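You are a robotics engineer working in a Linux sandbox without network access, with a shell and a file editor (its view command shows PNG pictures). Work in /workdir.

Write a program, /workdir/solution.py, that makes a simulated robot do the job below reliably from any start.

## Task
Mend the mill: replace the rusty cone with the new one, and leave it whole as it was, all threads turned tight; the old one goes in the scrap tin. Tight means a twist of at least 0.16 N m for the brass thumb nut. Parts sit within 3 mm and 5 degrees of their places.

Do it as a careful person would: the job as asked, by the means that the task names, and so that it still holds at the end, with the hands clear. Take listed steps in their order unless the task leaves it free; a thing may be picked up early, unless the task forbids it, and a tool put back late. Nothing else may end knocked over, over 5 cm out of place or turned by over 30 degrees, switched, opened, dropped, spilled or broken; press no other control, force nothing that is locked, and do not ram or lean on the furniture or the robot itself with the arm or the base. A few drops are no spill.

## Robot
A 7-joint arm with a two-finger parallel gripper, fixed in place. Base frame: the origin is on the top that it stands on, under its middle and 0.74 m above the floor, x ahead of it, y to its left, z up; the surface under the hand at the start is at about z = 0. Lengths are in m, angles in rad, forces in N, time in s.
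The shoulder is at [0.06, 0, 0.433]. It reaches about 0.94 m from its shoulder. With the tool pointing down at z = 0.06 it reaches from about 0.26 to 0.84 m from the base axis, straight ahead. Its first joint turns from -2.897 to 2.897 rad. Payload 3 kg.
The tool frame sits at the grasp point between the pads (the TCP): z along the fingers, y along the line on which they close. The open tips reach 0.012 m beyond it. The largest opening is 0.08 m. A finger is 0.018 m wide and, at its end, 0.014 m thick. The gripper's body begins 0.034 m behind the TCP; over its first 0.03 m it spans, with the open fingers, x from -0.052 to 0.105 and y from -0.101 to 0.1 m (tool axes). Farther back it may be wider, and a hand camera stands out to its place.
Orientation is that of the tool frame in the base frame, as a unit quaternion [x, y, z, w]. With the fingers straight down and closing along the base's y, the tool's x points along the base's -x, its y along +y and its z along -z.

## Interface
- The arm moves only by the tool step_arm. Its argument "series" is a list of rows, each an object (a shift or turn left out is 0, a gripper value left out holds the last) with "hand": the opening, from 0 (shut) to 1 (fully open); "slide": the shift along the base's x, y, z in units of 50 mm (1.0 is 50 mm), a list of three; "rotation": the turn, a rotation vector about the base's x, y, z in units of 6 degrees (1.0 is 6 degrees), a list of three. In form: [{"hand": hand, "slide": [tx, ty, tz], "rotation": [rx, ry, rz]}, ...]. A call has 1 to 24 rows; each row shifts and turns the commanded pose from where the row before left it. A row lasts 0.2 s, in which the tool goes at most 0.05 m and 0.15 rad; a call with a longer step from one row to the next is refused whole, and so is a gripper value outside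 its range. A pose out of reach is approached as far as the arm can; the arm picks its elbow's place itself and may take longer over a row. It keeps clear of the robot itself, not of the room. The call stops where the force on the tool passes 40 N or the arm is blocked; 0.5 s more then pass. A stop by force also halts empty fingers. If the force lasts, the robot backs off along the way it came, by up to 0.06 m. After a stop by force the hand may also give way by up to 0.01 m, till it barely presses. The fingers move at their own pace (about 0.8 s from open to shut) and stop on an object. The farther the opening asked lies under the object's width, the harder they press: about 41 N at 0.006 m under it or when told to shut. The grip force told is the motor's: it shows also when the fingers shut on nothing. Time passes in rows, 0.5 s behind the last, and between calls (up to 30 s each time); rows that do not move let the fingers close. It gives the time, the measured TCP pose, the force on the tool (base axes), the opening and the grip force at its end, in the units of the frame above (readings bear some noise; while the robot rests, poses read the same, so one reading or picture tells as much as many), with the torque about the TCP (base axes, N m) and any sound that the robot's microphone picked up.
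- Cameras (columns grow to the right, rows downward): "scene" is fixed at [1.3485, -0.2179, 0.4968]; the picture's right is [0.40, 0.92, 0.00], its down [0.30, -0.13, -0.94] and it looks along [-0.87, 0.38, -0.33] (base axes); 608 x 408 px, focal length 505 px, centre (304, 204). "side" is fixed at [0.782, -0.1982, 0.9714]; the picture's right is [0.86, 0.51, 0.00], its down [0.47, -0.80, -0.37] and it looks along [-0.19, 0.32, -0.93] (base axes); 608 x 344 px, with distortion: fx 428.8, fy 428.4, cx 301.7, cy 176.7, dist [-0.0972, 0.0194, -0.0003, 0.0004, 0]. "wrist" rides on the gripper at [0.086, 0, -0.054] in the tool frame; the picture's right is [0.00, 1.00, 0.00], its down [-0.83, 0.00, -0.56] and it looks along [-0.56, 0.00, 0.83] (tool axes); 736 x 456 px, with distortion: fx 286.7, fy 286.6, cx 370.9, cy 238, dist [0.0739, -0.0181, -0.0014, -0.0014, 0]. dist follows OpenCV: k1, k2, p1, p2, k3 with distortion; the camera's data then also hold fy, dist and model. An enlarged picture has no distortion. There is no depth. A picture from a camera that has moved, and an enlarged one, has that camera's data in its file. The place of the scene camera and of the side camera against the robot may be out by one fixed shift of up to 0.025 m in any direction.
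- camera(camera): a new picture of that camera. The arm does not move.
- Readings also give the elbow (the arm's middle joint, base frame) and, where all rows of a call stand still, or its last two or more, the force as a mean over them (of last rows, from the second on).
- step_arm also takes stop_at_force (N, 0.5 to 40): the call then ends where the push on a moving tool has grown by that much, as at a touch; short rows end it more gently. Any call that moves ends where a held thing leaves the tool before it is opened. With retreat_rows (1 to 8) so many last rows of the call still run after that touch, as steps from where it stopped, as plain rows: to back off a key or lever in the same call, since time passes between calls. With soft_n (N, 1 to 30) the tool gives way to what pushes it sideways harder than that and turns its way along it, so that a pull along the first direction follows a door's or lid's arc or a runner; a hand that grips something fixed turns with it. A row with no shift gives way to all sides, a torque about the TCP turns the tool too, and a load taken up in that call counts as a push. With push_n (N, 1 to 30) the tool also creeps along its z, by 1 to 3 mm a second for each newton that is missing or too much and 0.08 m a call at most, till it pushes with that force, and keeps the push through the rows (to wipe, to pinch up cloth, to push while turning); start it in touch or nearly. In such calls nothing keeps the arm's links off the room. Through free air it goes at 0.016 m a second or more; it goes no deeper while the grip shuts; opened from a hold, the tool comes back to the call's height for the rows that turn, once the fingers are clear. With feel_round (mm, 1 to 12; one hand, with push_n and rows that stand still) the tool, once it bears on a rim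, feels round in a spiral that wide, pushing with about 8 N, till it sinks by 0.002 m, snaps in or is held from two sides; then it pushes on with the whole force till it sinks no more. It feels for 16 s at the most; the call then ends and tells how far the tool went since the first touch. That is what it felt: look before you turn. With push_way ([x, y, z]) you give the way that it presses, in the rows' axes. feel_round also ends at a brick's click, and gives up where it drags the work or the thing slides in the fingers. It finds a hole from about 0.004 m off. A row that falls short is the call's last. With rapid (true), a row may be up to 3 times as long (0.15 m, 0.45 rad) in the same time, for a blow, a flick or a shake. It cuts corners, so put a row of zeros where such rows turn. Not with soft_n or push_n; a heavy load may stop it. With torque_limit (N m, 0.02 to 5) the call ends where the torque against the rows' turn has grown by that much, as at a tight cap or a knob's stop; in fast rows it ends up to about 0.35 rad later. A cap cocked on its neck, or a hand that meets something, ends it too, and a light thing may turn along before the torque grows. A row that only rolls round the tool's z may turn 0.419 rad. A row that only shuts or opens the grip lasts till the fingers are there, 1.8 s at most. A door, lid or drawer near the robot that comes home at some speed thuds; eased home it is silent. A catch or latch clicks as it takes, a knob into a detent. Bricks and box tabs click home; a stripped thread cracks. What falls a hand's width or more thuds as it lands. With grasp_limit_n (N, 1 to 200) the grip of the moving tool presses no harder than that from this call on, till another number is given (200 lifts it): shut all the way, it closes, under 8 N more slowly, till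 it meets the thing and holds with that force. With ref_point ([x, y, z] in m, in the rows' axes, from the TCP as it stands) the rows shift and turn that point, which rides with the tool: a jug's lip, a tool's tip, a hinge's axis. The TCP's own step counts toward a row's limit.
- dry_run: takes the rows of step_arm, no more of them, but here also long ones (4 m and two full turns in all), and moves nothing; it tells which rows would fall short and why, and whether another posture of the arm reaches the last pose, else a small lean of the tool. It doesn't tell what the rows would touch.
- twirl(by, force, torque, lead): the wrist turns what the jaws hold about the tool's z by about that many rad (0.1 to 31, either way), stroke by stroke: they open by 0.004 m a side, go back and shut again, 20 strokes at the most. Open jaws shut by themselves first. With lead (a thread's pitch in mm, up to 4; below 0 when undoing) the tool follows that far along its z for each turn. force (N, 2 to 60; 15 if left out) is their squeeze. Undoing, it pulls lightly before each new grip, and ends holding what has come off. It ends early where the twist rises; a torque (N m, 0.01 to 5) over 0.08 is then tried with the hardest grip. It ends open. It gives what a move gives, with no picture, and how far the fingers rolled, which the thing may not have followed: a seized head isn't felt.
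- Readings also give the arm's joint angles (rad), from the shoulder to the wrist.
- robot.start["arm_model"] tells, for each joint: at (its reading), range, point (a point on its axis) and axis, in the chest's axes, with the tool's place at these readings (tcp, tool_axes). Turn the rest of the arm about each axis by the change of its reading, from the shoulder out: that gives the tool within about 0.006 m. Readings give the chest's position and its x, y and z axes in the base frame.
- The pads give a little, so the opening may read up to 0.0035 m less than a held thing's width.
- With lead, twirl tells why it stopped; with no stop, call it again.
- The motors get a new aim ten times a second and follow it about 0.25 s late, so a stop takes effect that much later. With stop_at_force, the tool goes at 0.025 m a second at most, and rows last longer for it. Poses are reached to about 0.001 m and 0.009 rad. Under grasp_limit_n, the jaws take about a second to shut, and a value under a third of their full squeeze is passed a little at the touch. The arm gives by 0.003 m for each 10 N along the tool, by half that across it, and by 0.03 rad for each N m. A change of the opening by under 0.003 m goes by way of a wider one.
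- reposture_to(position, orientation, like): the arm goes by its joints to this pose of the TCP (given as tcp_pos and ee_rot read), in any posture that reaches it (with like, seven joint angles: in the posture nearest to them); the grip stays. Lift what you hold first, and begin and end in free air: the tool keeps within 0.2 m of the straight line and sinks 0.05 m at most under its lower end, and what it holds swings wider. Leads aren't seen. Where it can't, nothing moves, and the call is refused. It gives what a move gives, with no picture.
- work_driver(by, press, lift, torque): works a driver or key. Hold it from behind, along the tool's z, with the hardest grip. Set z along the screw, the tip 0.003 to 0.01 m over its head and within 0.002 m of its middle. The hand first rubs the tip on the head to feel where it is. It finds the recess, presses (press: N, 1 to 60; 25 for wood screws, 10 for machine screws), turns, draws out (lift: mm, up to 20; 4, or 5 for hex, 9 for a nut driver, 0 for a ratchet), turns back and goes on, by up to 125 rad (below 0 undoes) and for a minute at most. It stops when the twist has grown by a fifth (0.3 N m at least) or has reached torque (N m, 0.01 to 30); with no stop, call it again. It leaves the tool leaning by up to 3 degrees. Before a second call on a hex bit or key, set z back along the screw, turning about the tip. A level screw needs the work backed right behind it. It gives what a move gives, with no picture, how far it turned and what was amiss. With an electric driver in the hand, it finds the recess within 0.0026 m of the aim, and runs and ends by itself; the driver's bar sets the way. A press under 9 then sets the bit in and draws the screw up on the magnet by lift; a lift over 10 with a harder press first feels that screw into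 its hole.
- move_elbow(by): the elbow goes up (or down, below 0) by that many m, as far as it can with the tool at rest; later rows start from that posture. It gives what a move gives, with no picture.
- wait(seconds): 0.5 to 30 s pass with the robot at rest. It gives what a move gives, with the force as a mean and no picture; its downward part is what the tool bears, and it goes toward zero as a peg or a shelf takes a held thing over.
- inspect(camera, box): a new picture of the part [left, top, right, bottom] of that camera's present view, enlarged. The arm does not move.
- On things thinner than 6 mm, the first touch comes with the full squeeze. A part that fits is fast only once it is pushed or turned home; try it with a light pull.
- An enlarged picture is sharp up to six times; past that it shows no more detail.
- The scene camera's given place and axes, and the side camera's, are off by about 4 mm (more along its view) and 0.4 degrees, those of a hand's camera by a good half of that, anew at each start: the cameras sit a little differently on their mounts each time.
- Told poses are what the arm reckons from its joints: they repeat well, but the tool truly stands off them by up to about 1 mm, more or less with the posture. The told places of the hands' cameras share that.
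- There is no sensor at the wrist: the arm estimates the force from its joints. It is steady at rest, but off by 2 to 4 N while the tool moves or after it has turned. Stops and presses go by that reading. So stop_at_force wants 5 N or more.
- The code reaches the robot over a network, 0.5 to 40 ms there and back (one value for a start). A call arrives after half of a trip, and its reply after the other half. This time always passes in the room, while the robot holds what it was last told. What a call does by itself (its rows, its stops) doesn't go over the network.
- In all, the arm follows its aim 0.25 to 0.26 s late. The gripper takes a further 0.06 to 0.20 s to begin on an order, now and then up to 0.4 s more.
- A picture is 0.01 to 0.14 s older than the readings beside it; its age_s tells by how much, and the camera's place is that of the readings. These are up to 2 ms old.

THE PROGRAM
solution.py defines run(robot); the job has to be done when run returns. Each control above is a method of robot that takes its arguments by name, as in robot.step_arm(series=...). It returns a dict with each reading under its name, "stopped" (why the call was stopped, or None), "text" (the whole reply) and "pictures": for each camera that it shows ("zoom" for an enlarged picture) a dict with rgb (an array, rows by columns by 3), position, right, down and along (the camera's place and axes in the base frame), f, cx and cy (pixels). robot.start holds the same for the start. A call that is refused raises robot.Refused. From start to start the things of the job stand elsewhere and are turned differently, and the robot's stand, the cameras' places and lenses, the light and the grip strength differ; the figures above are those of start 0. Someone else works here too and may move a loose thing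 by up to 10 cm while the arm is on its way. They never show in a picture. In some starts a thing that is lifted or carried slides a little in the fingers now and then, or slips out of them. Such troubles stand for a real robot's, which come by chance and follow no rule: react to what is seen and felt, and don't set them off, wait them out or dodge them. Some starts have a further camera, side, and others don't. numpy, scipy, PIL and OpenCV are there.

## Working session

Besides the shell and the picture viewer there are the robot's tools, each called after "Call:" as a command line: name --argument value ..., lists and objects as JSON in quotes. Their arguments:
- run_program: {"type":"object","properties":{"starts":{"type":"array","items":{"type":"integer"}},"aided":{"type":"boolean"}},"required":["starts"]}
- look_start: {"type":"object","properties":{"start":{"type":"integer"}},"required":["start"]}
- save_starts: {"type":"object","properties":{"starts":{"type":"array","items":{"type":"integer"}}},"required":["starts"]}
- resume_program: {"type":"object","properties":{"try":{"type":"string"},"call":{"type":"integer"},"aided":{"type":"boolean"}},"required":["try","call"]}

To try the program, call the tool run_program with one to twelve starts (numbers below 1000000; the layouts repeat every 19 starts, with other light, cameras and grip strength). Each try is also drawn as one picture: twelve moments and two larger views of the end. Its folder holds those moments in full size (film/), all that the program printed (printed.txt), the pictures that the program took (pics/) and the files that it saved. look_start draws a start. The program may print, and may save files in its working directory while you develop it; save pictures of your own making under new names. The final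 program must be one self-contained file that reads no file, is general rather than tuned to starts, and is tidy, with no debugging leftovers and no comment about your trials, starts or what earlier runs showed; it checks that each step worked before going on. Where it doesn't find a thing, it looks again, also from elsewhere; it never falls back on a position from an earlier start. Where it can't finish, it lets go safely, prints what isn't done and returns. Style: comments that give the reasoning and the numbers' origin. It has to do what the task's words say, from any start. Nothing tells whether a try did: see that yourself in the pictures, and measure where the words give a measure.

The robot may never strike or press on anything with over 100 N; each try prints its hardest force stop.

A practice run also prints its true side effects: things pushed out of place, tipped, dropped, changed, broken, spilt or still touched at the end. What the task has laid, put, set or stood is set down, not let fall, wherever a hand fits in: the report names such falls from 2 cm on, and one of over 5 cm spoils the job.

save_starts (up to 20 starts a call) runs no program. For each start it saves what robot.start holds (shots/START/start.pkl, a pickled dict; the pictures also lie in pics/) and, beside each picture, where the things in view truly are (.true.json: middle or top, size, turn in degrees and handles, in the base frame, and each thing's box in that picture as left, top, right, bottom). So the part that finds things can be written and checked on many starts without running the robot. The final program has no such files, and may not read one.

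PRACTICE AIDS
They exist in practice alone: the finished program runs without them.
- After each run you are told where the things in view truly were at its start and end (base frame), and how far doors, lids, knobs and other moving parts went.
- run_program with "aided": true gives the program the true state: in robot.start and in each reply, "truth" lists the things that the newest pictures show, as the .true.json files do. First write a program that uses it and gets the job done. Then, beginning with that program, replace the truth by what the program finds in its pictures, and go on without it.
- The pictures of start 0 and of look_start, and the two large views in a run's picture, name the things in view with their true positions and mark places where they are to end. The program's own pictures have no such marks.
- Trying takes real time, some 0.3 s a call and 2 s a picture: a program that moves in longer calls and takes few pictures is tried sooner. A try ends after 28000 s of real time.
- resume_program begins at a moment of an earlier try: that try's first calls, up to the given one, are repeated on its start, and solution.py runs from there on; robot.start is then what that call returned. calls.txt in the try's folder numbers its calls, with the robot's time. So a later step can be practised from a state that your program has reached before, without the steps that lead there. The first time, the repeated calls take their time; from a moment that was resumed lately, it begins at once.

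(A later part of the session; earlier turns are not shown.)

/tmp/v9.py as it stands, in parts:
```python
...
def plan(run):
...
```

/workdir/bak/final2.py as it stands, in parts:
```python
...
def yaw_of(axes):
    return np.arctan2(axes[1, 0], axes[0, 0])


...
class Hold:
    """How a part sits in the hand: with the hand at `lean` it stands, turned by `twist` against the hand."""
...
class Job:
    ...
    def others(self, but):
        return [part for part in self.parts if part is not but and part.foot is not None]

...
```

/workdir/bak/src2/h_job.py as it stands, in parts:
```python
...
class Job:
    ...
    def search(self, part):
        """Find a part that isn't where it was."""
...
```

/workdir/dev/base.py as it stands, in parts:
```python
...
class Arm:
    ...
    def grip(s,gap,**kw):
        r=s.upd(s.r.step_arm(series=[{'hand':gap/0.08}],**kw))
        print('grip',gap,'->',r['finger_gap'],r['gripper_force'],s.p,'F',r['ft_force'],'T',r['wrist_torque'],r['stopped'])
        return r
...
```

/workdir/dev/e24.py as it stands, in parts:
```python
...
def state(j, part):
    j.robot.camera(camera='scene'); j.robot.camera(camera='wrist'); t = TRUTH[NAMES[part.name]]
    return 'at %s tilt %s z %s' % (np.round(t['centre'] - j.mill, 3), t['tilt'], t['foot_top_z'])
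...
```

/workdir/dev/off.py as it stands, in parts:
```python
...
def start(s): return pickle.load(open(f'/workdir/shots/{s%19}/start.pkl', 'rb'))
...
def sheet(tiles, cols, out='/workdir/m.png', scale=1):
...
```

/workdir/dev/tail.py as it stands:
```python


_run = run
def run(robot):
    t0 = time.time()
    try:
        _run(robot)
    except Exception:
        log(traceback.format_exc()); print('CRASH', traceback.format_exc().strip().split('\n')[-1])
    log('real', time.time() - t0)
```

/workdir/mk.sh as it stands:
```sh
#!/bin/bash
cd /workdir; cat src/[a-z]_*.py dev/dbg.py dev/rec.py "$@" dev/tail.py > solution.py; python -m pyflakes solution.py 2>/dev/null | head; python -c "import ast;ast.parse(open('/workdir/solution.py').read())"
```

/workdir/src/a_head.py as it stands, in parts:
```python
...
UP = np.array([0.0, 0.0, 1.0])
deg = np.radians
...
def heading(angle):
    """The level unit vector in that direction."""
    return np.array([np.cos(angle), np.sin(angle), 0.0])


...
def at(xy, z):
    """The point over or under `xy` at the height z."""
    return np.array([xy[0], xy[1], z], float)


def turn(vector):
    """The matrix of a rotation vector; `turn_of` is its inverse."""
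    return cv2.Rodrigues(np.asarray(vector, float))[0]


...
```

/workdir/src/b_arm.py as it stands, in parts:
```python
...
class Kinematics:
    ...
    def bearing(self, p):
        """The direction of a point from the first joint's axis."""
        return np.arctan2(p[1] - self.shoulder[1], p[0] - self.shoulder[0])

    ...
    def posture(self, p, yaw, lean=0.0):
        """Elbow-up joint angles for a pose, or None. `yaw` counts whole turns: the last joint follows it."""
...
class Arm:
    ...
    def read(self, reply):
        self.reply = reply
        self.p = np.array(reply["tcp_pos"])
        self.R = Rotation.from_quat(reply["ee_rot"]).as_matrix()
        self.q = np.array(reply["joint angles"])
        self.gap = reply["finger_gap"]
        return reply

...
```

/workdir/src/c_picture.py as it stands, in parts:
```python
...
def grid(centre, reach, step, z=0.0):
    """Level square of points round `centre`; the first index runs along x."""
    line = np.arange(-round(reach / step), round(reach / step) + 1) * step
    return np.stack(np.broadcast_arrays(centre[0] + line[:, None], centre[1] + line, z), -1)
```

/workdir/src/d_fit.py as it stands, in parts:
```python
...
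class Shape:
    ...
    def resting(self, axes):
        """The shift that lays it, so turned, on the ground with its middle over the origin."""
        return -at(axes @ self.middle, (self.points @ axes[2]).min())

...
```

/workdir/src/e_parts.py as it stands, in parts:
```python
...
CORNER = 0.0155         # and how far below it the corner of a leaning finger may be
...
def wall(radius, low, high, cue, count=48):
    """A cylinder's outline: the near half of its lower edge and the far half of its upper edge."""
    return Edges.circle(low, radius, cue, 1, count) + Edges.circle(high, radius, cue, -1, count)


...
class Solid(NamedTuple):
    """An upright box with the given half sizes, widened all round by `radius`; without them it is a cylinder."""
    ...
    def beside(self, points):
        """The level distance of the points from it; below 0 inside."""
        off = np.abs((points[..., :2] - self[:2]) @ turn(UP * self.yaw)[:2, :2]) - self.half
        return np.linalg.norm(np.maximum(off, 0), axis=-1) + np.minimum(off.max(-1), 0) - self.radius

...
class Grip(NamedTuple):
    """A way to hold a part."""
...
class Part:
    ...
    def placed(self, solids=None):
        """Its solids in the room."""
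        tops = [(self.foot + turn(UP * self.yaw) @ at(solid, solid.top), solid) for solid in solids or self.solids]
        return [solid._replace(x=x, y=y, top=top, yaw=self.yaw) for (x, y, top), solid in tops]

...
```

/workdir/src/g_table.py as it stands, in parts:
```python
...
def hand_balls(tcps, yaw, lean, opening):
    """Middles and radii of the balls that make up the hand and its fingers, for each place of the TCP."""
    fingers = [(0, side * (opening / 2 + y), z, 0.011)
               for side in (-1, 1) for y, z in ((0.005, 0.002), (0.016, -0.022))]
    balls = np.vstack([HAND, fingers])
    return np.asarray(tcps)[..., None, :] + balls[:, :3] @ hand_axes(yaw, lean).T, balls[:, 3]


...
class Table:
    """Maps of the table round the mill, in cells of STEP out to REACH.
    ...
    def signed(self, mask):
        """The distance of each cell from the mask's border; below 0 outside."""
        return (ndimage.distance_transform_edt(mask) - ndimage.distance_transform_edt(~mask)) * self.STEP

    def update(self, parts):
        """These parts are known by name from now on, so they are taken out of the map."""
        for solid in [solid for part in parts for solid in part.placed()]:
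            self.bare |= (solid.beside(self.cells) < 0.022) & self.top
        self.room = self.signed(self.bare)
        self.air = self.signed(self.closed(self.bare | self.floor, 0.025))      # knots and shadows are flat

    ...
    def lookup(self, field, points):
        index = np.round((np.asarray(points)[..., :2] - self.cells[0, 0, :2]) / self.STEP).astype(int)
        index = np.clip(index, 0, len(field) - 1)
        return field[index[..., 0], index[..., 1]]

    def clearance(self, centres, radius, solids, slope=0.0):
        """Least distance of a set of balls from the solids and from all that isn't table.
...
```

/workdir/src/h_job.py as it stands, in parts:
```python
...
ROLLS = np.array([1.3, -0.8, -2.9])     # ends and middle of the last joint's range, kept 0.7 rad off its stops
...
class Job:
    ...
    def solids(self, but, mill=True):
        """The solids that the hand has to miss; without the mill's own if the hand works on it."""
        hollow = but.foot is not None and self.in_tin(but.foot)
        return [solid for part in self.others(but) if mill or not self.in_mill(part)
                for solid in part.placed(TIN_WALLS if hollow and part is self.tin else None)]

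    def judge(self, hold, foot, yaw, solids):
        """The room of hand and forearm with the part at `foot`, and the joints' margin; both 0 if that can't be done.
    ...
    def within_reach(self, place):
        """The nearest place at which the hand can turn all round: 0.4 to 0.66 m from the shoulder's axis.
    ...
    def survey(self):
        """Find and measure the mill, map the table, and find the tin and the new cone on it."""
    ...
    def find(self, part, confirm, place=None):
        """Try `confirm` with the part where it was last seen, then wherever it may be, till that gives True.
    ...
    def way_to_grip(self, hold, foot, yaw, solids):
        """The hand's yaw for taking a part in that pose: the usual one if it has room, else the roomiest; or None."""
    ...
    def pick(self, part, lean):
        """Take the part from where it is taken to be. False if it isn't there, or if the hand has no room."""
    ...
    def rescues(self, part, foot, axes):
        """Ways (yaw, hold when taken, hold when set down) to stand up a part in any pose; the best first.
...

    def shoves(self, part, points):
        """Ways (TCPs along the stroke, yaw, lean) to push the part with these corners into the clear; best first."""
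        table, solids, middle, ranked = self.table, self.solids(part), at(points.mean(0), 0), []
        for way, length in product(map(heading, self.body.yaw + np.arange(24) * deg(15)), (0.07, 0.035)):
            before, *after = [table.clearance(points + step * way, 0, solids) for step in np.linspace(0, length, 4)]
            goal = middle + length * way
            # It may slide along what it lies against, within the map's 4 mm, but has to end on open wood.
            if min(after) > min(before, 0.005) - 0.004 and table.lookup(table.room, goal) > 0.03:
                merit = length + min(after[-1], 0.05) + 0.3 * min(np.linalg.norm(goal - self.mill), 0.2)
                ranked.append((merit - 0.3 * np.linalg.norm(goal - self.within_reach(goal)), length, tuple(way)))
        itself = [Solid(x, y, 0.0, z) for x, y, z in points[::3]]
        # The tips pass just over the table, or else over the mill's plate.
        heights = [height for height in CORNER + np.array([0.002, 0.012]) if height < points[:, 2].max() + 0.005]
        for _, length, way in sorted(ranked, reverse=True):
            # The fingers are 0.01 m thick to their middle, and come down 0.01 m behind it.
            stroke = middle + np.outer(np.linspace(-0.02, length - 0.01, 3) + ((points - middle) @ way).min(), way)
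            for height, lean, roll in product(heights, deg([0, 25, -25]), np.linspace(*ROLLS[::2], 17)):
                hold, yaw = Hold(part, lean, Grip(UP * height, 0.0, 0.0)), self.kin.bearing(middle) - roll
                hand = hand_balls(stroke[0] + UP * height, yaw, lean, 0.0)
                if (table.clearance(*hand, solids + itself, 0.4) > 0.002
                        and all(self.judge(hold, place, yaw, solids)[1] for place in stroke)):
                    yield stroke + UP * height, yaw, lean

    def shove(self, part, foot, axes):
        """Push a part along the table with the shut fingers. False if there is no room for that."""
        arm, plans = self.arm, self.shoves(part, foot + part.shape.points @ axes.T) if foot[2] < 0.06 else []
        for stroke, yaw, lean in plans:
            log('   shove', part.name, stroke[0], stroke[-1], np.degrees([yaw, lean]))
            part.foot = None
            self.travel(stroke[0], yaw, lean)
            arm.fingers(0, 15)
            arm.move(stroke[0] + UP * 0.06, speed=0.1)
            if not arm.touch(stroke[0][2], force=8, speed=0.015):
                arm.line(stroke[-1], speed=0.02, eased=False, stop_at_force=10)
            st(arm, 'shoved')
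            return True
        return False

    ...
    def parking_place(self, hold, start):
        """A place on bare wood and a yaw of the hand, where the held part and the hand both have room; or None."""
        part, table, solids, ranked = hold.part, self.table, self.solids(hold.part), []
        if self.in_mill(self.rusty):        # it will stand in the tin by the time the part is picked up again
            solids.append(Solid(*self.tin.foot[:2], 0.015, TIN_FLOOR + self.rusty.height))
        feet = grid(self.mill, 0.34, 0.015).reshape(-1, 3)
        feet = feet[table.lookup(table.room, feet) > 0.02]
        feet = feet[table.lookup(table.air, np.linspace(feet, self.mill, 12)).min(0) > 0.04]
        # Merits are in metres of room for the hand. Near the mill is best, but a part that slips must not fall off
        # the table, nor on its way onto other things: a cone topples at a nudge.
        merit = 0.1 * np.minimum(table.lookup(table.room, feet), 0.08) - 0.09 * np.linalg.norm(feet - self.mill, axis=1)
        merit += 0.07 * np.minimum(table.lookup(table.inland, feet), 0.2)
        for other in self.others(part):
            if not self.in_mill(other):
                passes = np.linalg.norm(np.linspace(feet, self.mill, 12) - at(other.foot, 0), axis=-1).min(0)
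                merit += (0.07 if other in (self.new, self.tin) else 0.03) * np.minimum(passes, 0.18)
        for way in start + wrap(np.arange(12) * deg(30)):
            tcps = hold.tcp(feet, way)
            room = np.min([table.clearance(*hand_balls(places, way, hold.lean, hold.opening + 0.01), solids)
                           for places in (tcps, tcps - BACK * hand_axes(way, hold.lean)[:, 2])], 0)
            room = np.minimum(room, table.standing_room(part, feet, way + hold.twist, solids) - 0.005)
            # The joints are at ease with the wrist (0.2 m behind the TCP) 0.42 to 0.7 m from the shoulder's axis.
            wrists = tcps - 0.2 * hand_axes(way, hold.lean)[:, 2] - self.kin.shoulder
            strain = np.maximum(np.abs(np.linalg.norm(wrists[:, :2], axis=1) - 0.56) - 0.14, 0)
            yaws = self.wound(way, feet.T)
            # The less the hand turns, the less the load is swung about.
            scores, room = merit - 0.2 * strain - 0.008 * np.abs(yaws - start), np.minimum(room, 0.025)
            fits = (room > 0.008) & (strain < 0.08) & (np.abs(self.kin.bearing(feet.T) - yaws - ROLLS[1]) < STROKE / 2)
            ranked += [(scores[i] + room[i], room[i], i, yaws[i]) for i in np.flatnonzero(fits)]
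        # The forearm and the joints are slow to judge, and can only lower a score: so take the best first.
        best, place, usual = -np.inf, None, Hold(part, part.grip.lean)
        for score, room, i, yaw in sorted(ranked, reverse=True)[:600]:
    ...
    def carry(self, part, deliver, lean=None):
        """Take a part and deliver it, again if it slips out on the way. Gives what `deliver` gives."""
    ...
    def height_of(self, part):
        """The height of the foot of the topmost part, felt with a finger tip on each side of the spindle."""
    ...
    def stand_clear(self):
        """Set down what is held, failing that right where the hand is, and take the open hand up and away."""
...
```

```bash
cd /workdir && cat > dev/plan.py <<'E'
import sys, glob, re, pickle, time
import numpy as np, cv2
sys.path.insert(0, '/workdir/dev')
from off import start, sheet
def load(path=None):
    g = {}
    code = open(path).read() if path else ''.join(l for f in sorted(glob.glob('/workdir/src/[a-z]_*.py')) for l in open(f) if not re.match(r'\s*(st|log|tr)\(', l) and not l.rstrip().endswith('# dev'))
    exec(compile(code, 'src', 'exec'), g); return g
SURV = {}
for f in sorted(glob.glob('/workdir/runs/*/survey.pkl')):
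    SURV[int(re.search(r'start(\d+)', f)[1]) % 19] = f
class Fake:
    def __init__(s, k): s.start = start(k)
    def camera(s, camera): return s.start
def job(g, k):
    j = g['Job'](Fake(k)); d = pickle.load(open(SURV[k], 'rb'))
    j.table = g['Table'].__new__(g['Table']); j.table.__dict__.update(d['table']); j.mill, j.mill_yaw = d['mill'], d['yaw']
    for p, (foot, yaw) in zip(j.parts, d['parts']): p.foot, p.yaw = foot, yaw
    return j
def park_all(g, j, n=4):
    out = []
    for part in j.parts[:n]:
        hold = g['Hold'](part, part.grip.lean); yaw = j.way_to_grip(hold, part.foot, part.yaw, j.solids(part, False))
        hold.twist = part.twist = g['wrap'](part.yaw - yaw); part.foot = None
        place = j.parking_place(hold, yaw)
        if place is None: out.append(None); continue
        part.foot, part.yaw = place[0], place[1] + hold.twist
        out.append((j.table.lookup(j.table.inland, part.foot), np.linalg.norm(part.foot - j.mill), j.judge(hold, place[0], place[1], j.solids(part))[0]))
    return out
def draw(j, extra=()):
    t = j.table; im = np.zeros(t.bare.shape + (3,), np.uint8) + 60
    im[t.floor] = (110, 50, 40); im[t.bare] = (215, 200, 160)
    cols = [(255, 140, 0), (0, 0, 0), (0, 0, 255), (255, 230, 0), (150, 40, 0), (255, 255, 255), (130, 130, 130), (170, 90, 50)]
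    for p, c in list(zip(j.parts, cols))[::-1]:
        if p.foot is not None:
            for s in p.placed(): im[s.beside(t.cells) < 0] = c
    for pts in extra:
        idx = np.clip(np.round((pts[:, :2] - t.cells[0, 0, :2]) / t.STEP).astype(int), 0, len(im) - 1); im[idx[:, 0], idx[:, 1]] = (255, 0, 255)
    d = np.linalg.norm((t.cells - j.kin.shoulder)[..., :2], axis=-1); im[(np.abs(d - 0.34) < 0.002) | (np.abs(d - 0.78) < 0.002)] = (0, 160, 0)
    return im[20:-20, 20:-20][::-1, ::-1]
if __name__ == '__main__':
    g = load(*sys.argv[1:]); tiles = []; A = []
    for k in range(19):
        j = job(g, k); o = park_all(g, j); tiles.append(draw(j)); A.append(o)
    A = np.array([[x or (np.nan,) * 3 for x in o] for o in A])
    for i, n in enumerate(('nut', 'crank', 'lid', 'hopper')):
        print(n, 'inland cm', np.round(A[:, i, 0] * 100).astype(int), 'mean dist %.2f min room %.3f' % (A[:, i, 1].mean(), A[:, i, 2].min()))
    sheet(tiles, 7, '/tmp/m.png')
E
time python3 dev/plan.py
```

```text
Traceback (most recent call last):
  File "/workdir/dev/plan.py", line 44, in <module>
    j = job(g, k); o = park_all(g, j); tiles.append(draw(j)); A.append(o)
                       ~~~~~~~~^^^^^^
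  File "/workdir/dev/plan.py", line 25, in park_all
    place = j.parking_place(hold, yaw)
  File "src", line 1507, in parking_place
AttributeError: 'Table' object has no attribute 'inland'

real	0m5.236s
user	0m4.879s
sys	0m0.462s
```

View /tmp/m.png

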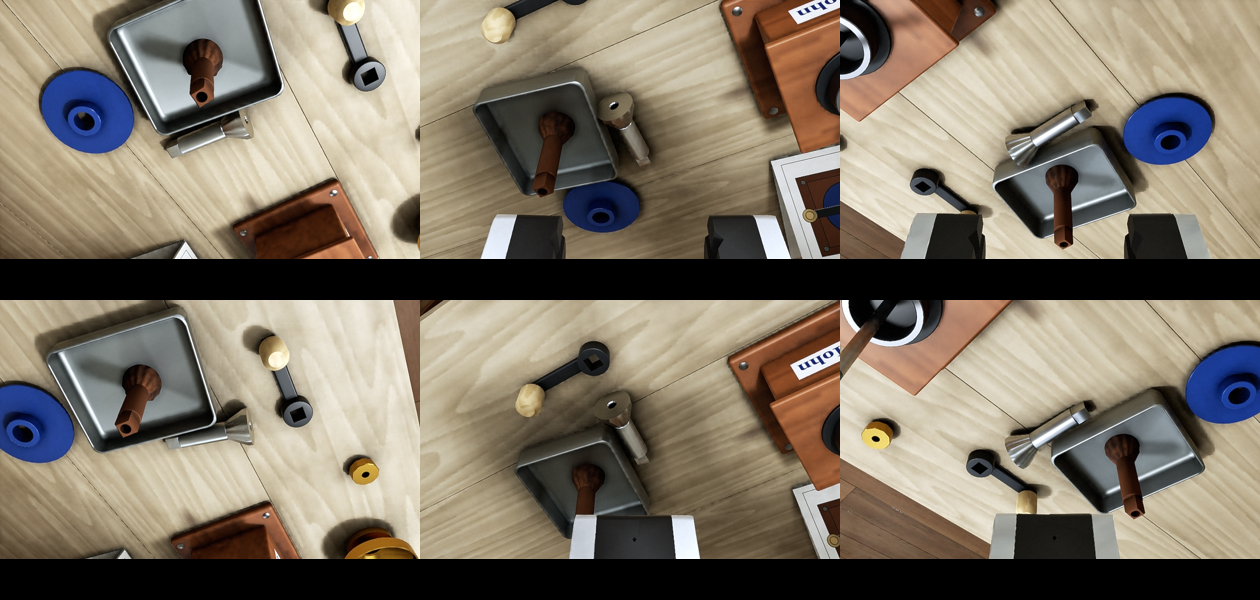

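```bash
cd /workdir && sed -i "s/    for p, (foot, yaw) in zip(j.parts, d\['parts'\]): p.foot, p.yaw = foot, yaw/&\n    j.table.inland = -j.table.signed(j.table.floor)/" dev/plan.py && time python3 dev/plan.py
```

```text
nut inland cm [33  8 36  6 32  7 38 10  8  9  6  8 12 15  8 11 11 12 11] mean dist 0.18 min room 0.017
crank inland cm [ 9 10  6 27  9 11 36 15 15  9  8  4  7 18 14  5 11  6 10] mean dist 0.21 min room 0.024
lid inland cm [ 9  9 39  8  9 38 26 10  8 32 11 24  7 12  8  7  8 28  8] mean dist 0.21 min room 0.008
hopper inland cm [20 20 20 19 20 11 11 11 12 20 11 26 19  8 19 19 19 16 19] mean dist 0.18 min room 0.015
real	1m17.042s
user	1m16.720s
sys	0m0.236s
```

View /tmp/m.png

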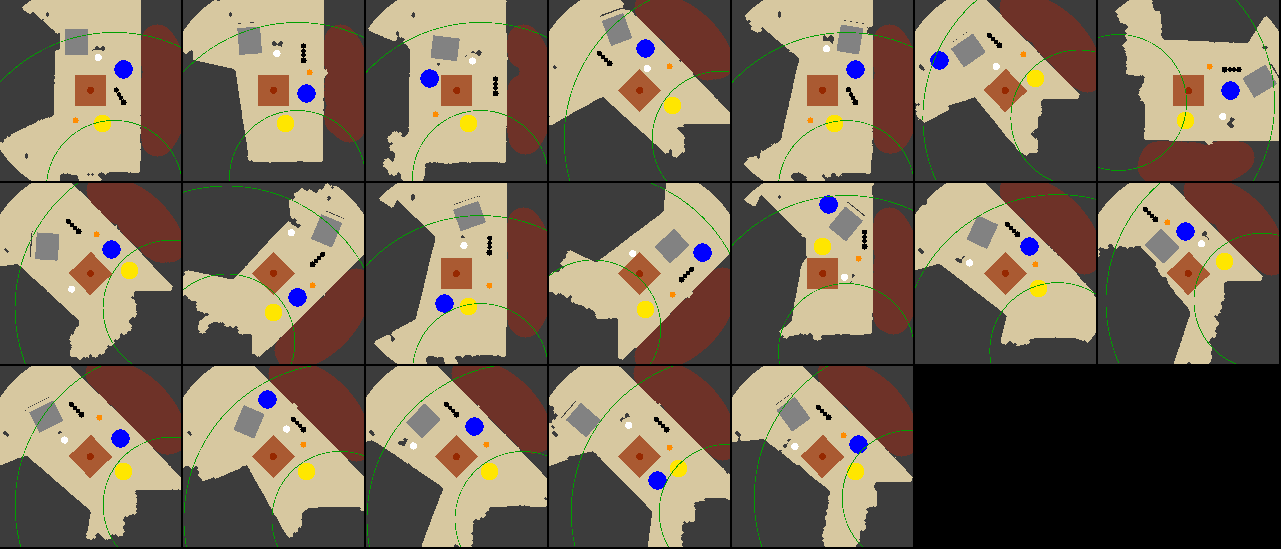

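```bash
cd /workdir && cat > dev/t4204.py <<'E'
from plan import *
g = load(*sys.argv[1:]); globals().update({k: g[k] for k in 'turn UP deg at heading Hold'.split()})
j = job(g, 5); v = np.array
for p, f, y in ((j.nut, (0.379, 0.293, 0), 26), (j.crank, v((0.447, 0.421, 0)) - 0.035 * heading(deg(44)), 44), (j.lid, (0.319, 0.652, 0), 44), (j.hopper, (0.273, 0.217, 0), 45), (j.rusty, (0.399, 0.55, 0.004), 0)):
    p.foot, p.yaw = v(f, float), deg(y)
j.new.foot = None; part = j.new
def lying(middle, way):
    axes = turn(UP * way) @ turn([0, deg(97), 0]); foot = at(middle, 0) + part.shape.resting(axes)
    return foot + at(axes @ part.shape.middle - axes[:, 2] * 0.045, 0), axes
tiles = []
for mid in (v((0.371, 0.475, 0)) + 0.04 * heading(deg(125)), v((0.371, 0.475, 0))):
    foot, axes = lying(mid, deg(125)); pts = foot + part.shape.points @ axes.T
    t0 = time.time(); R = j.rescues(part, foot, axes); t1 = time.time()
    S = next(j.shoves(part, pts), None)
    print('rescues', len(R), '%.1fs' % (t1 - t0), 'shove', S and (S[0][-1] - S[0][0], np.degrees(S[1:])), '%.1fs' % (time.time() - t1), 'clear', j.table.clearance(pts, 0, j.solids(part)))
    for other in (j.crank, j.lid, j.rusty, j.tin):
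        keep, other.foot = other.foot, None
        S = next(j.shoves(part, pts), None); print('   without', other.name, len(j.rescues(part, foot, axes)), S and (S[0][-1] - S[0][0])); other.foot = keep
    tiles.append(draw(j, [pts]))
sheet(tiles, 2, '/tmp/m.png', 2)
E
cd dev && python3 t4204.py
```

```text
rescues 0 0.3s shove (array([ 0.0313, -0.0324,  0.    ]), array([30.8024,  0.    ])) 4.2s clear -0.008404723462965068
   without crank 0 [ 0.0313 -0.0324  0.    ]
   without lid 0 [ 0.0313 -0.0324  0.    ]
   without rusty cone 0 [ 0.0313 -0.0324  0.    ]
   without tin 89 [-0.0769  0.0221  0.    ]
rescues 0 0.3s shove None 6.0s clear 0.00017383276087712743
   without crank 0 None
   without lid 0 None
   without rusty cone 0 None
   without tin 31 [-0.0686  0.0412  0.    ]
```

```bash
cd /workdir && cat > dev/mc.py <<'E'
from plan import *
import os, collections
from multiprocessing import Pool
path = sys.argv[1] if len(sys.argv) > 1 and sys.argv[1] != '-' else None
g = load(path); globals().update({k: g[k] for k in 'turn UP deg at heading Hold yaw_of'.split()})
POSES = [('new', (0, 97, 0))] * 3 + [('hopper', (0, 66, 0)), ('hopper', (0, 0, 0)), ('lid', (0, 0, 0)), ('lid', (0, 180, 0)), ('nut', (0, 0, 0)), ('nut', (0, 180, 0)), ('crank', (0, 0, 0)), ('crank', (90, 0, 0))]
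def parked(k):
    f = '/tmp/parked_%d.pkl' % k; j = job(g, k)
    if not os.path.exists(f):
        park_all(g, j); pickle.dump([(p.foot, p.yaw, p.twist) for p in j.parts], open(f, 'wb'))
    for p, s in zip(j.parts, pickle.load(open(f, 'rb'))): p.foot, p.yaw, p.twist = s
    j.rusty.foot = at(j.tin.foot, 0.004); return j
def gap(j, part, foot, axes): return j.table.clearance(foot + part.shape.points @ axes.T, 0, j.solids(part))
def sample(k, i):
    rng = np.random.default_rng(1000 * k + i); j = parked(k); name, tilt = POSES[i % len(POSES)]; part = getattr(j, name)
    home, part.foot = at(part.foot, 0), None
    while True:
        axes = turn(UP * rng.uniform(0, 6.3)) @ turn(deg(tilt)); s = rng.uniform(0.4, 1)
        foot = j.mill + s * (home - j.mill) + at(rng.normal(0, 0.04, 2), 0) + part.shape.resting(axes)
        if gap(j, part, foot, axes) < 0: continue
        way = 0.002 * heading(rng.uniform(0, 6.3))
        for _ in range(70):
            if gap(j, part, foot + way, axes) < 0: break
            foot = foot + way
        else: continue
        if j.table.lookup(j.table.inland, foot) > 0.03 and j.table.lookup(j.table.top, foot): return j, part, foot, axes, tilt
def push(j, part, foot, axes, stroke):
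    way = stroke[-1] - stroke[0]; n = int(np.linalg.norm(way) / 0.002); way = way / np.linalg.norm(way)
    for tip in np.linspace(stroke[0], stroke[-1], n):
        for _ in range(3):
            pts = foot + part.shape.points @ axes.T; mid = at(pts.mean(0), 0)
            hull = cv2.convexHull(pts[:, :2].astype(np.float32))
            depth = 0.01 + cv2.pointPolygonTest(hull, tuple(map(float, tip[:2])), True)
            if depth <= 0: break
            r2 = np.mean(np.sum((pts - mid)[:, :2] ** 2, 1)) * 0.7; d = np.cross(at(tip, 0) - mid, way)[2]
            if abs(axes[2, 2]) > 0.99 and part.shape.round: d = 0
            R = turn(UP * depth * d / (r2 + d * d)); foot, axes = mid + R @ (foot - mid) + way * depth * r2 / (r2 + d * d), R @ axes
        for _ in range(4):
            if gap(j, part, foot, axes) >= -0.0005: break
            foot = max((foot + 0.001 * heading(a) for a in np.arange(8) * np.pi / 4), key=lambda f: gap(j, part, f, axes))
    return foot, axes
def one(ki):
    j, part, foot, axes, tilt = sample(*ki); trail = [foot + part.shape.points @ axes.T]; t0 = time.time()
    pts = trail[0]; near = min([(min(s.beside(pts).min() for s in p.placed()), p.name) for p in j.others(part)] + [(j.table.lookup(j.table.air, pts).min(), 'map')])[1]
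    for n in range(7):
        if axes[2, 2] > 0.99 and j.way_to_grip(Hold(part, part.grip.lean), foot, yaw_of(axes), j.solids(part)) is not None: res = 'ok'; break
        if j.rescues(part, foot, axes): res = 'ok'; break
        S = next(j.shoves(part, trail[-1]), None)
        if S is None: res = 'dead'; break
        foot, axes = push(j, part, foot, axes, S[0]); trail.append(foot + part.shape.points @ axes.T)
        if j.table.lookup(j.table.inland, trail[-1].mean(0)) < 0.005: res = 'fell'; break
    else: res = 'loop'
    return ki, part.name, tilt, near, res, n, time.time() - t0, draw(j, trail) if res != 'ok' else None
if __name__ == '__main__':
    with Pool(2) as P:
        P.map(parked_only := int, [0])
        out = P.map(one, [(k, i) for k in range(19) for i in range(11)], chunksize=11)
    C = collections.Counter
    print(C(o[4] for o in out), 'pushes', sorted(C(o[5] for o in out if o[4] == 'ok').items()), 'slowest %.0f s' % max(o[6] for o in out))
    print('contacts', C(o[3] for o in out))
    print('failed', C((o[1], o[2][:2], o[3]) for o in out if o[4] != 'ok').most_common())
    bad = [o for o in out if o[4] != 'ok']; pickle.dump([o[:7] for o in out], open('/tmp/mc.pkl', 'wb'))
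    if bad: sheet([o[7][25:-25, 25:-25] for o in bad[:40]], 10, '/tmp/m.png')
E
cd dev && time OMP_NUM_THREADS=1 OPENBLAS_NUM_THREADS=1 python3 mc.py ../bak/final2.py
```

```text
Counter({'ok': 194, 'dead': 14, 'loop': 1}) pushes [(0, 166), (1, 17), (2, 11)] slowest 11 s
contacts Counter({'mill': 86, 'tin': 31, 'nut': 22, 'map': 21, 'lid': 17, 'hopper': 15, 'crank': 14, 'new cone': 3})
failed [(('nut', (0, 180), 'hopper'), 2), (('nut', (0, 0), 'mill'), 2), (('new cone', (0, 97), 'mill'), 2), (('hopper', (0, 0), 'mill'), 2), (('crank', (90, 0), 'hopper'), 1), (('hopper', (0, 66), 'mill'), 1), (('lid', (0, 0), 'map'), 1), (('nut', (0, 180), 'mill'), 1), (('new cone', (0, 97), 'map'), 1), (('nut', (0, 0), 'new cone'), 1), (('crank', (90, 0), 'mill'), 1)]
real	2m41.668s
user	5m2.629s
sys	0m0.630s
```

```bash
cd /workdir && python3 - <<'E'
p='src/h_job.py'
s=open(p).read()
a=s.index("    def shoves(self, part, points):"); b=s.index("    def shove(self, part, foot, axes):")
print(s[a:b].count('log('))
new='''    def shoves(self, part, points):
        """Ways (TCPs along the stroke, yaw, lean) to push the part with these corners into the clear; best first."""
        table, solids, middle, ranked = self.table, self.solids(part), at(points.mean(0), 0), []
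        for way, length in product(map(heading, self.body.yaw + np.arange(36) * deg(10)), (0.07, 0.035, 0.02)):
            before, *after = [table.clearance(points + step * way, 0, solids) for step in np.linspace(0, length, 4)]
            goal, across = middle + length * way, np.cross(UP, way)
            # It may slide along what it lies against, within the map's 4 mm, but has to end on open wood.
            if min(after) > min(before, 0.005) - 0.004 and table.lookup(table.room, goal) > 0.03:
                merit = length + min(after[-1], 0.05) + 0.3 * min(np.linalg.norm(goal - self.mill), 0.2)
                merit -= 0.3 * np.linalg.norm(goal - self.within_reach(goal))
                # The fingers are 0.01 m thick to their middle, and come down 0.01 m behind it.
                steps = np.linspace(-0.02, length - 0.01, 3) + ((points - middle) @ way).min()
                # A push off its middle turns it more than it moves it, but that too gets it away from a wall.
                for side, share in [(across, 0.0), *product((across, -across), (0.4, 0.8))]:
                    start = middle + side * share * ((points - middle) @ side).max()
                    ranked.append((merit - 0.06 * share, start + np.outer(steps, way)))
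        itself = [Solid(x, y, 0.0, z) for x, y, z in points[::3]]
        # The tips pass just over the table, or else over the mill's plate.
        heights = [height for height in CORNER + np.array([0.002, 0.012]) if height < points[:, 2].max() + 0.005]
        strokes = np.array([stroke for _, stroke in sorted(ranked, key=lambda plan: -plan[0])]).reshape(-1, 3, 3)
        poses = list(product(heights, deg([0, 25, -25, 45, -45]), self.kin.bearing(middle) - np.linspace(*ROLLS[::2], 17)))
        rooms = [table.clearance(*hand_balls(strokes[:, 0] + UP * height, yaw, lean, 0.0), solids + itself, 0.4)
                 for height, lean, yaw in poses]
        for index, pose in np.argwhere(np.transpose(rooms) > 0.002):
            height, lean, yaw = poses[pose]
            hold = Hold(part, lean, Grip(UP * height, 0.0, 0.0))
            if all(self.judge(hold, place, yaw, solids)[1] for place in strokes[index][::-1]):
                yield strokes[index] + UP * height, yaw, lean

'''
open(p,'w').write(s[:a]+new+s[b:])
E
cd dev && python3 t4204.py | grep -v without && time OMP_NUM_THREADS=1 OPENBLAS_NUM_THREADS=1 python3 mc.py
```

```text
0
rescues 0 0.4s shove (array([-0.0556,  0.0575,  0.    ]), array([60.8827,  0.    ])) 7.9s clear -0.008404723462965068
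rescues 0 0.4s shove (array([-0.0796,  0.0084,  0.    ]), array([72.2584,  0.    ])) 7.9s clear 0.00017383276087712743
Counter({'ok': 201, 'dead': 6, 'loop': 2}) pushes [(0, 166), (1, 22), (2, 12), (3, 1)] slowest 197 s
contacts Counter({'mill': 86, 'tin': 31, 'nut': 22, 'map': 21, 'lid': 17, 'hopper': 15, 'crank': 14, 'new cone': 3})
failed [(('nut', (0, 0), 'mill'), 2), (('lid', (0, 0), 'map'), 1), (('nut', (0, 180), 'mill'), 1), (('new cone', (0, 97), 'map'), 1), (('nut', (0, 0), 'new cone'), 1), (('crank', (90, 0), 'mill'), 1), (('hopper', (0, 0), 'mill'), 1)]
real	6m31.386s
user	12m31.199s
sys	0m0.479s
```

View /tmp/m.png

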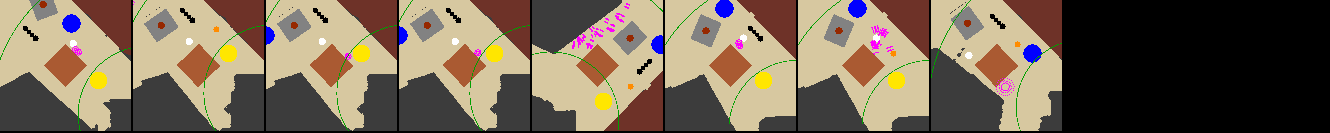

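```bash
cd /workdir/dev && cat > why.py <<'E'
import sys; sys.argv = sys.argv[:1]
from mc import *
for o in pickle.load(open('/tmp/mc.pkl', 'rb')):
    if o[4] != 'ok' or o[6] > 40:
        j, part, foot, axes, tilt = sample(*o[0]); mid = foot + axes @ part.shape.middle
        loc = (mid - j.mill) @ turn(UP * j.mill_yaw)
        print(o[0], o[1], o[2], o[3], o[4], o[5], '%.0fs' % o[6], 'r %.2f' % np.linalg.norm((mid - j.kin.shoulder)[:2]), 'mill frame', np.round(loc[:2], 3), 'air %.3f inland %.2f' % (j.table.lookup(j.table.air, mid), j.table.lookup(j.table.inland, mid)))
E
python3 why.py; sed -n 102,143p ../solution.py
```

```text
(3, 7) nut (0, 0, 0) mill dead 1 7s r 0.46 mill frame [ 0.002 -0.092] air 0.240 inland 0.16
(5, 5) lid (0, 0, 0) map dead 3 197s r 0.87 mill frame [0.493 0.02 ] air 0.049 inland 0.34
(5, 7) nut (0, 0, 0) mill dead 0 3s r 0.34 mill frame [-0.026 -0.091] air 0.141 inland 0.16
(5, 8) nut (0, 180, 0) mill dead 0 4s r 0.36 mill frame [-0.002 -0.092] air 0.170 inland 0.16
(10, 1) new cone (0, 97, 0) map loop 6 40s r 0.47 mill frame [0.072 0.151] air 0.018 inland 0.40
(15, 7) nut (0, 0, 0) new cone dead 1 10s r 0.52 mill frame [ 0.053 -0.109] air 0.240 inland 0.14
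(15, 10) crank (90, 0, 0) mill loop 6 38s r 0.46 mill frame [-0.003 -0.12 ] air 0.255 inland 0.13
(18, 4) hopper (0, 0, 0) mill dead 0 4s r 0.41 mill frame [-0.107  0.045] air 0.057 inland 0.30
    def bearing(self, p):
        """The direction of a point from the first joint's axis."""
        return np.arctan2(p[1] - self.shoulder[1], p[0] - self.shoulder[0])

    def forward(self, q):
        """TCP, tool axes, and each joint's point and axis at the joint angles q."""
        R, t, points, axes = np.eye(3), np.zeros(3), [], []
        for point, axis, angle in zip(self.points, self.axes, q - self.zero):
            points.append(R @ point + t)
            axes.append(R @ axis)
            step = turn(axis * angle)
            t = t + R @ (point - step @ point)
            R = R @ step
        return R @ self.tcp + t, R @ self.tool, np.array(points), np.array(axes)

    def posture(self, p, yaw, lean=0.0):
        """Elbow-up joint angles for a pose, or None. `yaw` counts whole turns: the last joint follows it."""
        goal, bearing = hand_axes(yaw, lean), self.bearing(p)
        roll = bearing - yaw
        # Damped Newton steps, from the posture in which the arm points down at a place 0.5 m ahead.
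        q = np.array([bearing, 0.3, 0.0, 2.1, -lean * np.sin(roll), 0.7 + 0.7 * lean * np.cos(roll), roll])
        stiff = np.array([1.0, 1.0, 0.15, 1.0, 0.7, 1.0, 1.0])      # the third joint swings the elbow out
        for _ in range(40):
            tcp, axes, points, joints = self.forward(q)
            error = np.r_[p - tcp, 0.3 * cv2.Rodrigues(goal @ axes.T)[0].ravel()]
            if np.abs(error).max() < 3e-4:
                return q if self.margin(q) > 0.1 else None
            J = np.vstack([np.cross(joints, tcp - points).T, 0.3 * joints.T]) * stiff
            step = stiff * (J.T @ np.linalg.solve(J @ J.T + 2e-4 * np.eye(6), error))
            q = q + step * min(1.0, 0.4 / np.abs(step).max())
        return None

    def forearm(self, q):
        """Middles and radii of balls along the forearm and round the housing that stands out along the sixth axis."""
        _, _, points, axes = self.forward(q)
        housing = points[4] + 0.07 * axes[5] - np.outer([0, 0.1], axes[4])
        return np.vstack([np.linspace(points[4], points[3], 5), housing]), np.array([0.07] * 5 + [0.066, 0.05])

    def margin(self, q):
        """Least distance of a joint from its stop; an almost straight elbow (0.5 rad) counts as one."""
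        return min((q - self.low).min(), (self.high - q).min(), q[3] - 0.5)
```

```bash
cd /workdir && python3 - <<'E'
p='src/h_job.py'
s=open(p).read()
a=s.index("        strokes = np.array([stroke for _, stroke in sorted(ranked"); b=s.index("    def shove(self, part, foot, axes):")
new='''        poses = product(heights, self.kin.bearing(middle) - np.linspace(*ROLLS[::2], 17), deg([0, 25, -25, 45, -45]))
        poses = [pose for pose in poses if self.kin.posture(middle + UP * pose[0], *pose[1:]) is not None]
        poses.sort(key=lambda pose: (pose[0], abs(pose[2])))        # low and upright is best
        strokes = np.array([stroke for _, stroke in sorted(ranked, key=lambda plan: -plan[0])]).reshape(-1, 3, 3)
        rooms = [table.clearance(*hand_balls(strokes[:, 0] + UP * height, yaw, lean, 0.0), solids + itself, 0.4)
                 for height, yaw, lean in poses]
        for index, pose in np.argwhere(np.transpose(rooms) > 0.002)[:1500]:     # judging more would take minutes
            height, yaw, lean = poses[pose]
            hold = Hold(part, lean, Grip(UP * height, 0.0, 0.0))
            if all(self.judge(hold, place, yaw, solids)[1] for place in strokes[index][::-1]):
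                yield strokes[index] + UP * height, yaw, lean

'''
open(p,'w').write(s[:a]+new+s[b:])
E
cat > dev/pk.py <<'E'
from plan import *
from multiprocessing import Pool
code = ''.join(l for f in sorted(glob.glob('/workdir/src/[a-z]_*.py')) for l in open(f) if not re.match(r'\s*(st|log|tr)\(', l) and not l.rstrip().endswith('# dev'))
INL = "merit += 0.07 * np.minimum(table.lookup(table.inland, feet), 0.2)"
STR = "- 0.56) - 0.14, 0)"
V = {'A': [(INL, "merit += (0.03 if part is self.crank else 0.2) * np.minimum(table.lookup(table.inland, feet), 0.2)")],
     'B': [(INL, "merit += (0.03 if part is self.crank else 0.2) * np.minimum(table.lookup(table.inland, feet), 0.2)"), (STR, "- 0.53) - 0.17, 0)")]}
def var(name):
    c = code
    for a, b in V[name]:
        assert a in c; c = c.replace(a, b)
    g = {}; exec(compile(c, 'src', 'exec'), g); tiles = []; A = []
    for k in range(19):
        j = job(g, k); A.append(park_all(g, j)); tiles.append(draw(j))
    sheet(tiles, 7, '/tmp/pk_%s.png' % name)
    A = np.array([[x or (np.nan,) * 3 for x in o] for o in A])
    return '\n'.join('%s %s inland cm %s dist %.2f room mm %s' % (name, n, np.round(A[:, i, 0] * 100).astype(int), A[:, i, 1].mean(), np.round(np.sort(A[:, i, 2])[:5] * 1000)) for i, n in enumerate(('nut', 'crank', 'lid', 'hopper')))
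if __name__ == '__main__':
    with Pool(2) as P: print('\n'.join(P.map(var, list(V))))
E
cd dev && OMP_NUM_THREADS=1 OPENBLAS_NUM_THREADS=1 python3 pk.py
```

```text
A nut inland cm [33 11 36 28 32 10 38 35 11 30 19  9 13 18 34 11 11 28 11] dist 0.18 room mm [13. 13. 14. 17. 21.]
A crank inland cm [ 9  8  6  6  9  8 36 10 15  9  8  4  7 10  8  5 10 10 10] dist 0.20 room mm [24. 24. 25. 25. 26.]
A lid inland cm [48 14 39 22  9 38 26 18 24  9  9 24 10 20 17 32  8 26  8] dist 0.24 room mm [ 8. 14. 15. 15. 21.]
A hopper inland cm [20 20 20 19 20 42 11 21 18 20 11 26 19 10 19 19 19 20 19] dist 0.18 room mm [15. 20. 23. 25. 25.]
B nut inland cm [32 11 36 28 30 11 38 35 11 30 19  9 16 18 33 15 12 28 11] dist 0.18 room mm [14. 17. 18. 18. 19.]
B crank inland cm [ 9  8  6  6  9  6 36 10 15  9  8  4  6 10  8  6 10 13 10] dist 0.20 room mm [23. 24. 25. 25. 26.]
B lid inland cm [40 14 39 22  9 38 26 18 24  9  9 24 13 20 17 33  8 26 10] dist 0.23 room mm [ 8. 14. 15. 15. 18.]
B hopper inland cm [20 20 20 19 20 42 40 21 19 20 18 26 29 10 19 20 19 20 19] dist 0.19 room mm [14. 15. 20. 23. 25.]
```

View /tmp/pk_B.png

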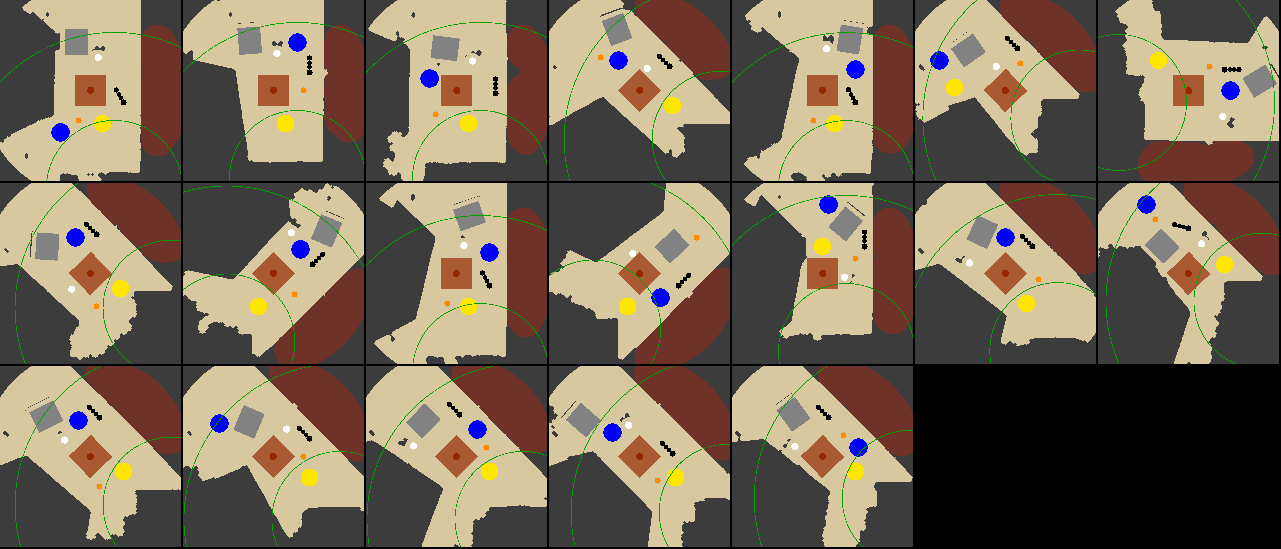

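```bash
cd /workdir && python3 - <<'E'
p='src/h_job.py'
s=open(p).read()
old='''        # Merits are in metres of room for the hand. Near the mill is best, but a part that slips must not fall off
        # the table, nor on its way onto other things: a cone topples at a nudge.
'''
new='''        # Merits are in metres of room for the hand. Near the mill is best, but a part that slips must not roll off
        # the table (only the crank can't roll), nor fall onto other things on its way: a cone topples at a nudge.
'''
assert s.count(old)==1; s=s.replace(old,new)
old="merit += 0.07 * np.minimum(table.lookup(table.inland, feet), 0.2)"
assert s.count(old)==1
s=s.replace(old,"merit += (0.03 if part is self.crank else 0.2) * np.minimum(table.lookup(table.inland, feet), 0.2)")
open(p,'w').write(s)
E
cat > dev/e30.py <<'E'

def _run0(robot):
    j = Job(robot); j.survey(); j.tight = j.height_of(j.nut)
    t = j.table.__dict__
    pickle.dump(dict(table=t, mill=j.mill, yaw=j.mill_yaw, parts=[(p.foot, p.yaw) for p in j.parts], error=j.eyes.error, tight=j.tight), open('state.pkl', 'wb'))
E
./mk.sh dev/e30.py
```

```text
(no output)
```

Call:
run_program --starts '[4204]' --aided true

```text
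start 4204: the program ran to its end; ended at 62 s after 45 calls; force stops 0; side effects: none; picture: runs/058_start4204/film.png
truly, at the start (base frame, m): new cone middle [0.319, 0.415, 0.045], turned -80.0 degrees; brass hopper middle [0.198, 0.368, 0.117], turned 45.0 degrees; hopper lid middle [0.198, 0.368, 0.146], turned 45.0 degrees; mill crank middle [0.223, 0.393, 0.176], turned 45.0 degrees; brass thumb nut middle [0.198, 0.368, 0.182], turned 45.0 degrees; scrap top [0.399, 0.552, 0.004], turned -55.0 degrees; poppy mill leaflet middle [-0.061, 0.467, 0.133], turned 38.0 degrees
truly, at the end (base frame, m): new cone middle [0.319, 0.415, 0.045], turned -80.0 degrees; brass hopper middle [0.198, 0.368, 0.117], turned 45.0 degrees; hopper lid middle [0.198, 0.368, 0.146], turned 45.0 degrees; mill crank middle [0.223, 0.393, 0.176], turned 45.0 degrees; brass thumb nut middle [0.198, 0.368, 0.182], turned 45.0 degrees; scrap top [0.399, 0.552, 0.004], turned -55.0 degrees; poppy mill leaflet middle [-0.061, 0.467, 0.133], turned 38.0 degrees; scrap tin middle [0.399, 0.552, 0.015], turned -55.0 degrees
```

```bash
cd /workdir && python3 - <<'E'
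import pickle, zlib, base64, numpy as np
d=pickle.load(open('runs/058_start4204/state.pkl','rb'))
t=d.pop('table'); d['table']={k:t[k] for k in ('bare','floor','top')}
blob=base64.b85encode(zlib.compress(pickle.dumps(d))).decode()
open('dev/e31.py','w').write('''
import zlib, base64
def _run0(robot):
    d = pickle.loads(zlib.decompress(base64.b85decode(%r)))
    j = Job(robot); a = j.arm; j.mill, j.mill_yaw, j.eyes.error, j.tight = d['mill'], d['yaw'], d['error'], d['tight']
    t = j.table = Table.__new__(Table); t.mill, t.cells = j.mill, grid(j.mill, t.REACH, t.STEP); t.distance = np.linalg.norm(t.cells - j.mill, axis=-1)
    t.__dict__.update(d['table']); t.inland = -t.signed(t.floor); t.update([])
    for p, (f, y) in zip(j.parts, d['parts']): p.foot, p.yaw = f, y
    v = np.array
    for p, f, y in ((j.nut, (0.379, 0.293, 0), 26), (j.crank, v((0.447, 0.421, 0)) - 0.035 * heading(deg(44)), 44), (j.lid, (0.319, 0.652, 0), 44), (j.hopper, (0.273, 0.217, 0), 45), (j.rusty, (0.397, 0.55, 0.004), 0)):
        p.foot, p.yaw = v(f, float), deg(y)
    j.new.foot = None
    j.find(j.new, lambda: j.pick(j.new, 0.0), v([0.319, 0.415, 0.1]))
    print('mounted', j.carry(j.new, j.mount)); j.stand_clear()
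''' % blob)
E
./mk.sh dev/e31.py
```

```text
(no output)
```

Call:
resume_program --try "056_start4204" --call 243 --aided true

```text
start 4204: the program ran to its end; ended at 855 s after 186 calls; force stops 0; side effects: none; picture: runs/059_start4204/film.png
truly, at the start (base frame, m): new cone middle [0.319, 0.415, 0.045], turned -80.0 degrees; brass hopper middle [0.198, 0.368, 0.117], turned 45.0 degrees; hopper lid middle [0.198, 0.368, 0.146], turned 45.0 degrees; mill crank middle [0.223, 0.393, 0.176], turned 45.0 degrees; brass thumb nut middle [0.198, 0.368, 0.182], turned 45.0 degrees; scrap top [0.399, 0.552, 0.004], turned -55.0 degrees; poppy mill leaflet middle [-0.061, 0.467, 0.133], turned 38.0 degrees
truly, at the end (base frame, m): new cone middle [0.198, 0.367, 0.128], turned 64.0 degrees; brass hopper middle [0.273, 0.217, 0.024], turned 45.0 degrees; hopper lid middle [0.319, 0.652, 0.012], turned 44.0 degrees; mill crank middle [0.447, 0.421, 0.019], turned 44.0 degrees; brass thumb nut middle [0.379, 0.293, 0.008], turned 26.0 degrees; rusty cone middle [0.401, 0.552, 0.049], turned -138.0 degrees; scrap top [0.402, 0.556, 0.004], turned -55.0 degrees; poppy mill leaflet middle [-0.061, 0.467, 0.133], turned 38.0 degrees; scrap tin middle [0.402, 0.556, 0.015], turned -55.0 degrees
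looking for the new cone
looking for the new cone
looking for the new cone
looking for the new cone
mounted True
```

Call:
resume_program --try "056_start4204" --call 218 --aided true

```text
start 4204: the program ran to its end; ended at 1295 s after 409 calls; force stops 0; side effects: none; picture: runs/060_start4204/film.png
truly, at the start (base frame, m): new cone middle [0.319, 0.415, 0.045], turned -80.0 degrees; brass hopper middle [0.198, 0.368, 0.117], turned 45.0 degrees; hopper lid middle [0.198, 0.368, 0.146], turned 45.0 degrees; mill crank middle [0.223, 0.393, 0.176], turned 45.0 degrees; brass thumb nut middle [0.198, 0.368, 0.182], turned 45.0 degrees; scrap top [0.399, 0.552, 0.004], turned -55.0 degrees; poppy mill leaflet middle [-0.061, 0.467, 0.133], turned 38.0 degrees
truly, at the end (base frame, m): new cone middle [0.198, 0.367, 0.128], turned 22.0 degrees; brass hopper middle [0.273, 0.217, 0.024], turned 45.0 degrees; hopper lid middle [0.319, 0.652, 0.012], turned 44.0 degrees; mill crank middle [0.447, 0.421, 0.019], turned 44.0 degrees; brass thumb nut middle [0.379, 0.293, 0.008], turned 26.0 degrees; rusty cone middle [0.398, 0.554, 0.049], turned -135.0 degrees; scrap top [0.401, 0.558, 0.004], turned -57.0 degrees; poppy mill leaflet middle [-0.061, 0.467, 0.133], turned 38.0 degrees; scrap tin middle [0.401, 0.558, 0.015], turned -57.0 degrees
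looking for the new cone
looking for the new cone
looking for the new cone
looking for the new cone
looking for the new cone
looking for the new cone
looking for the new cone
mounted True
```

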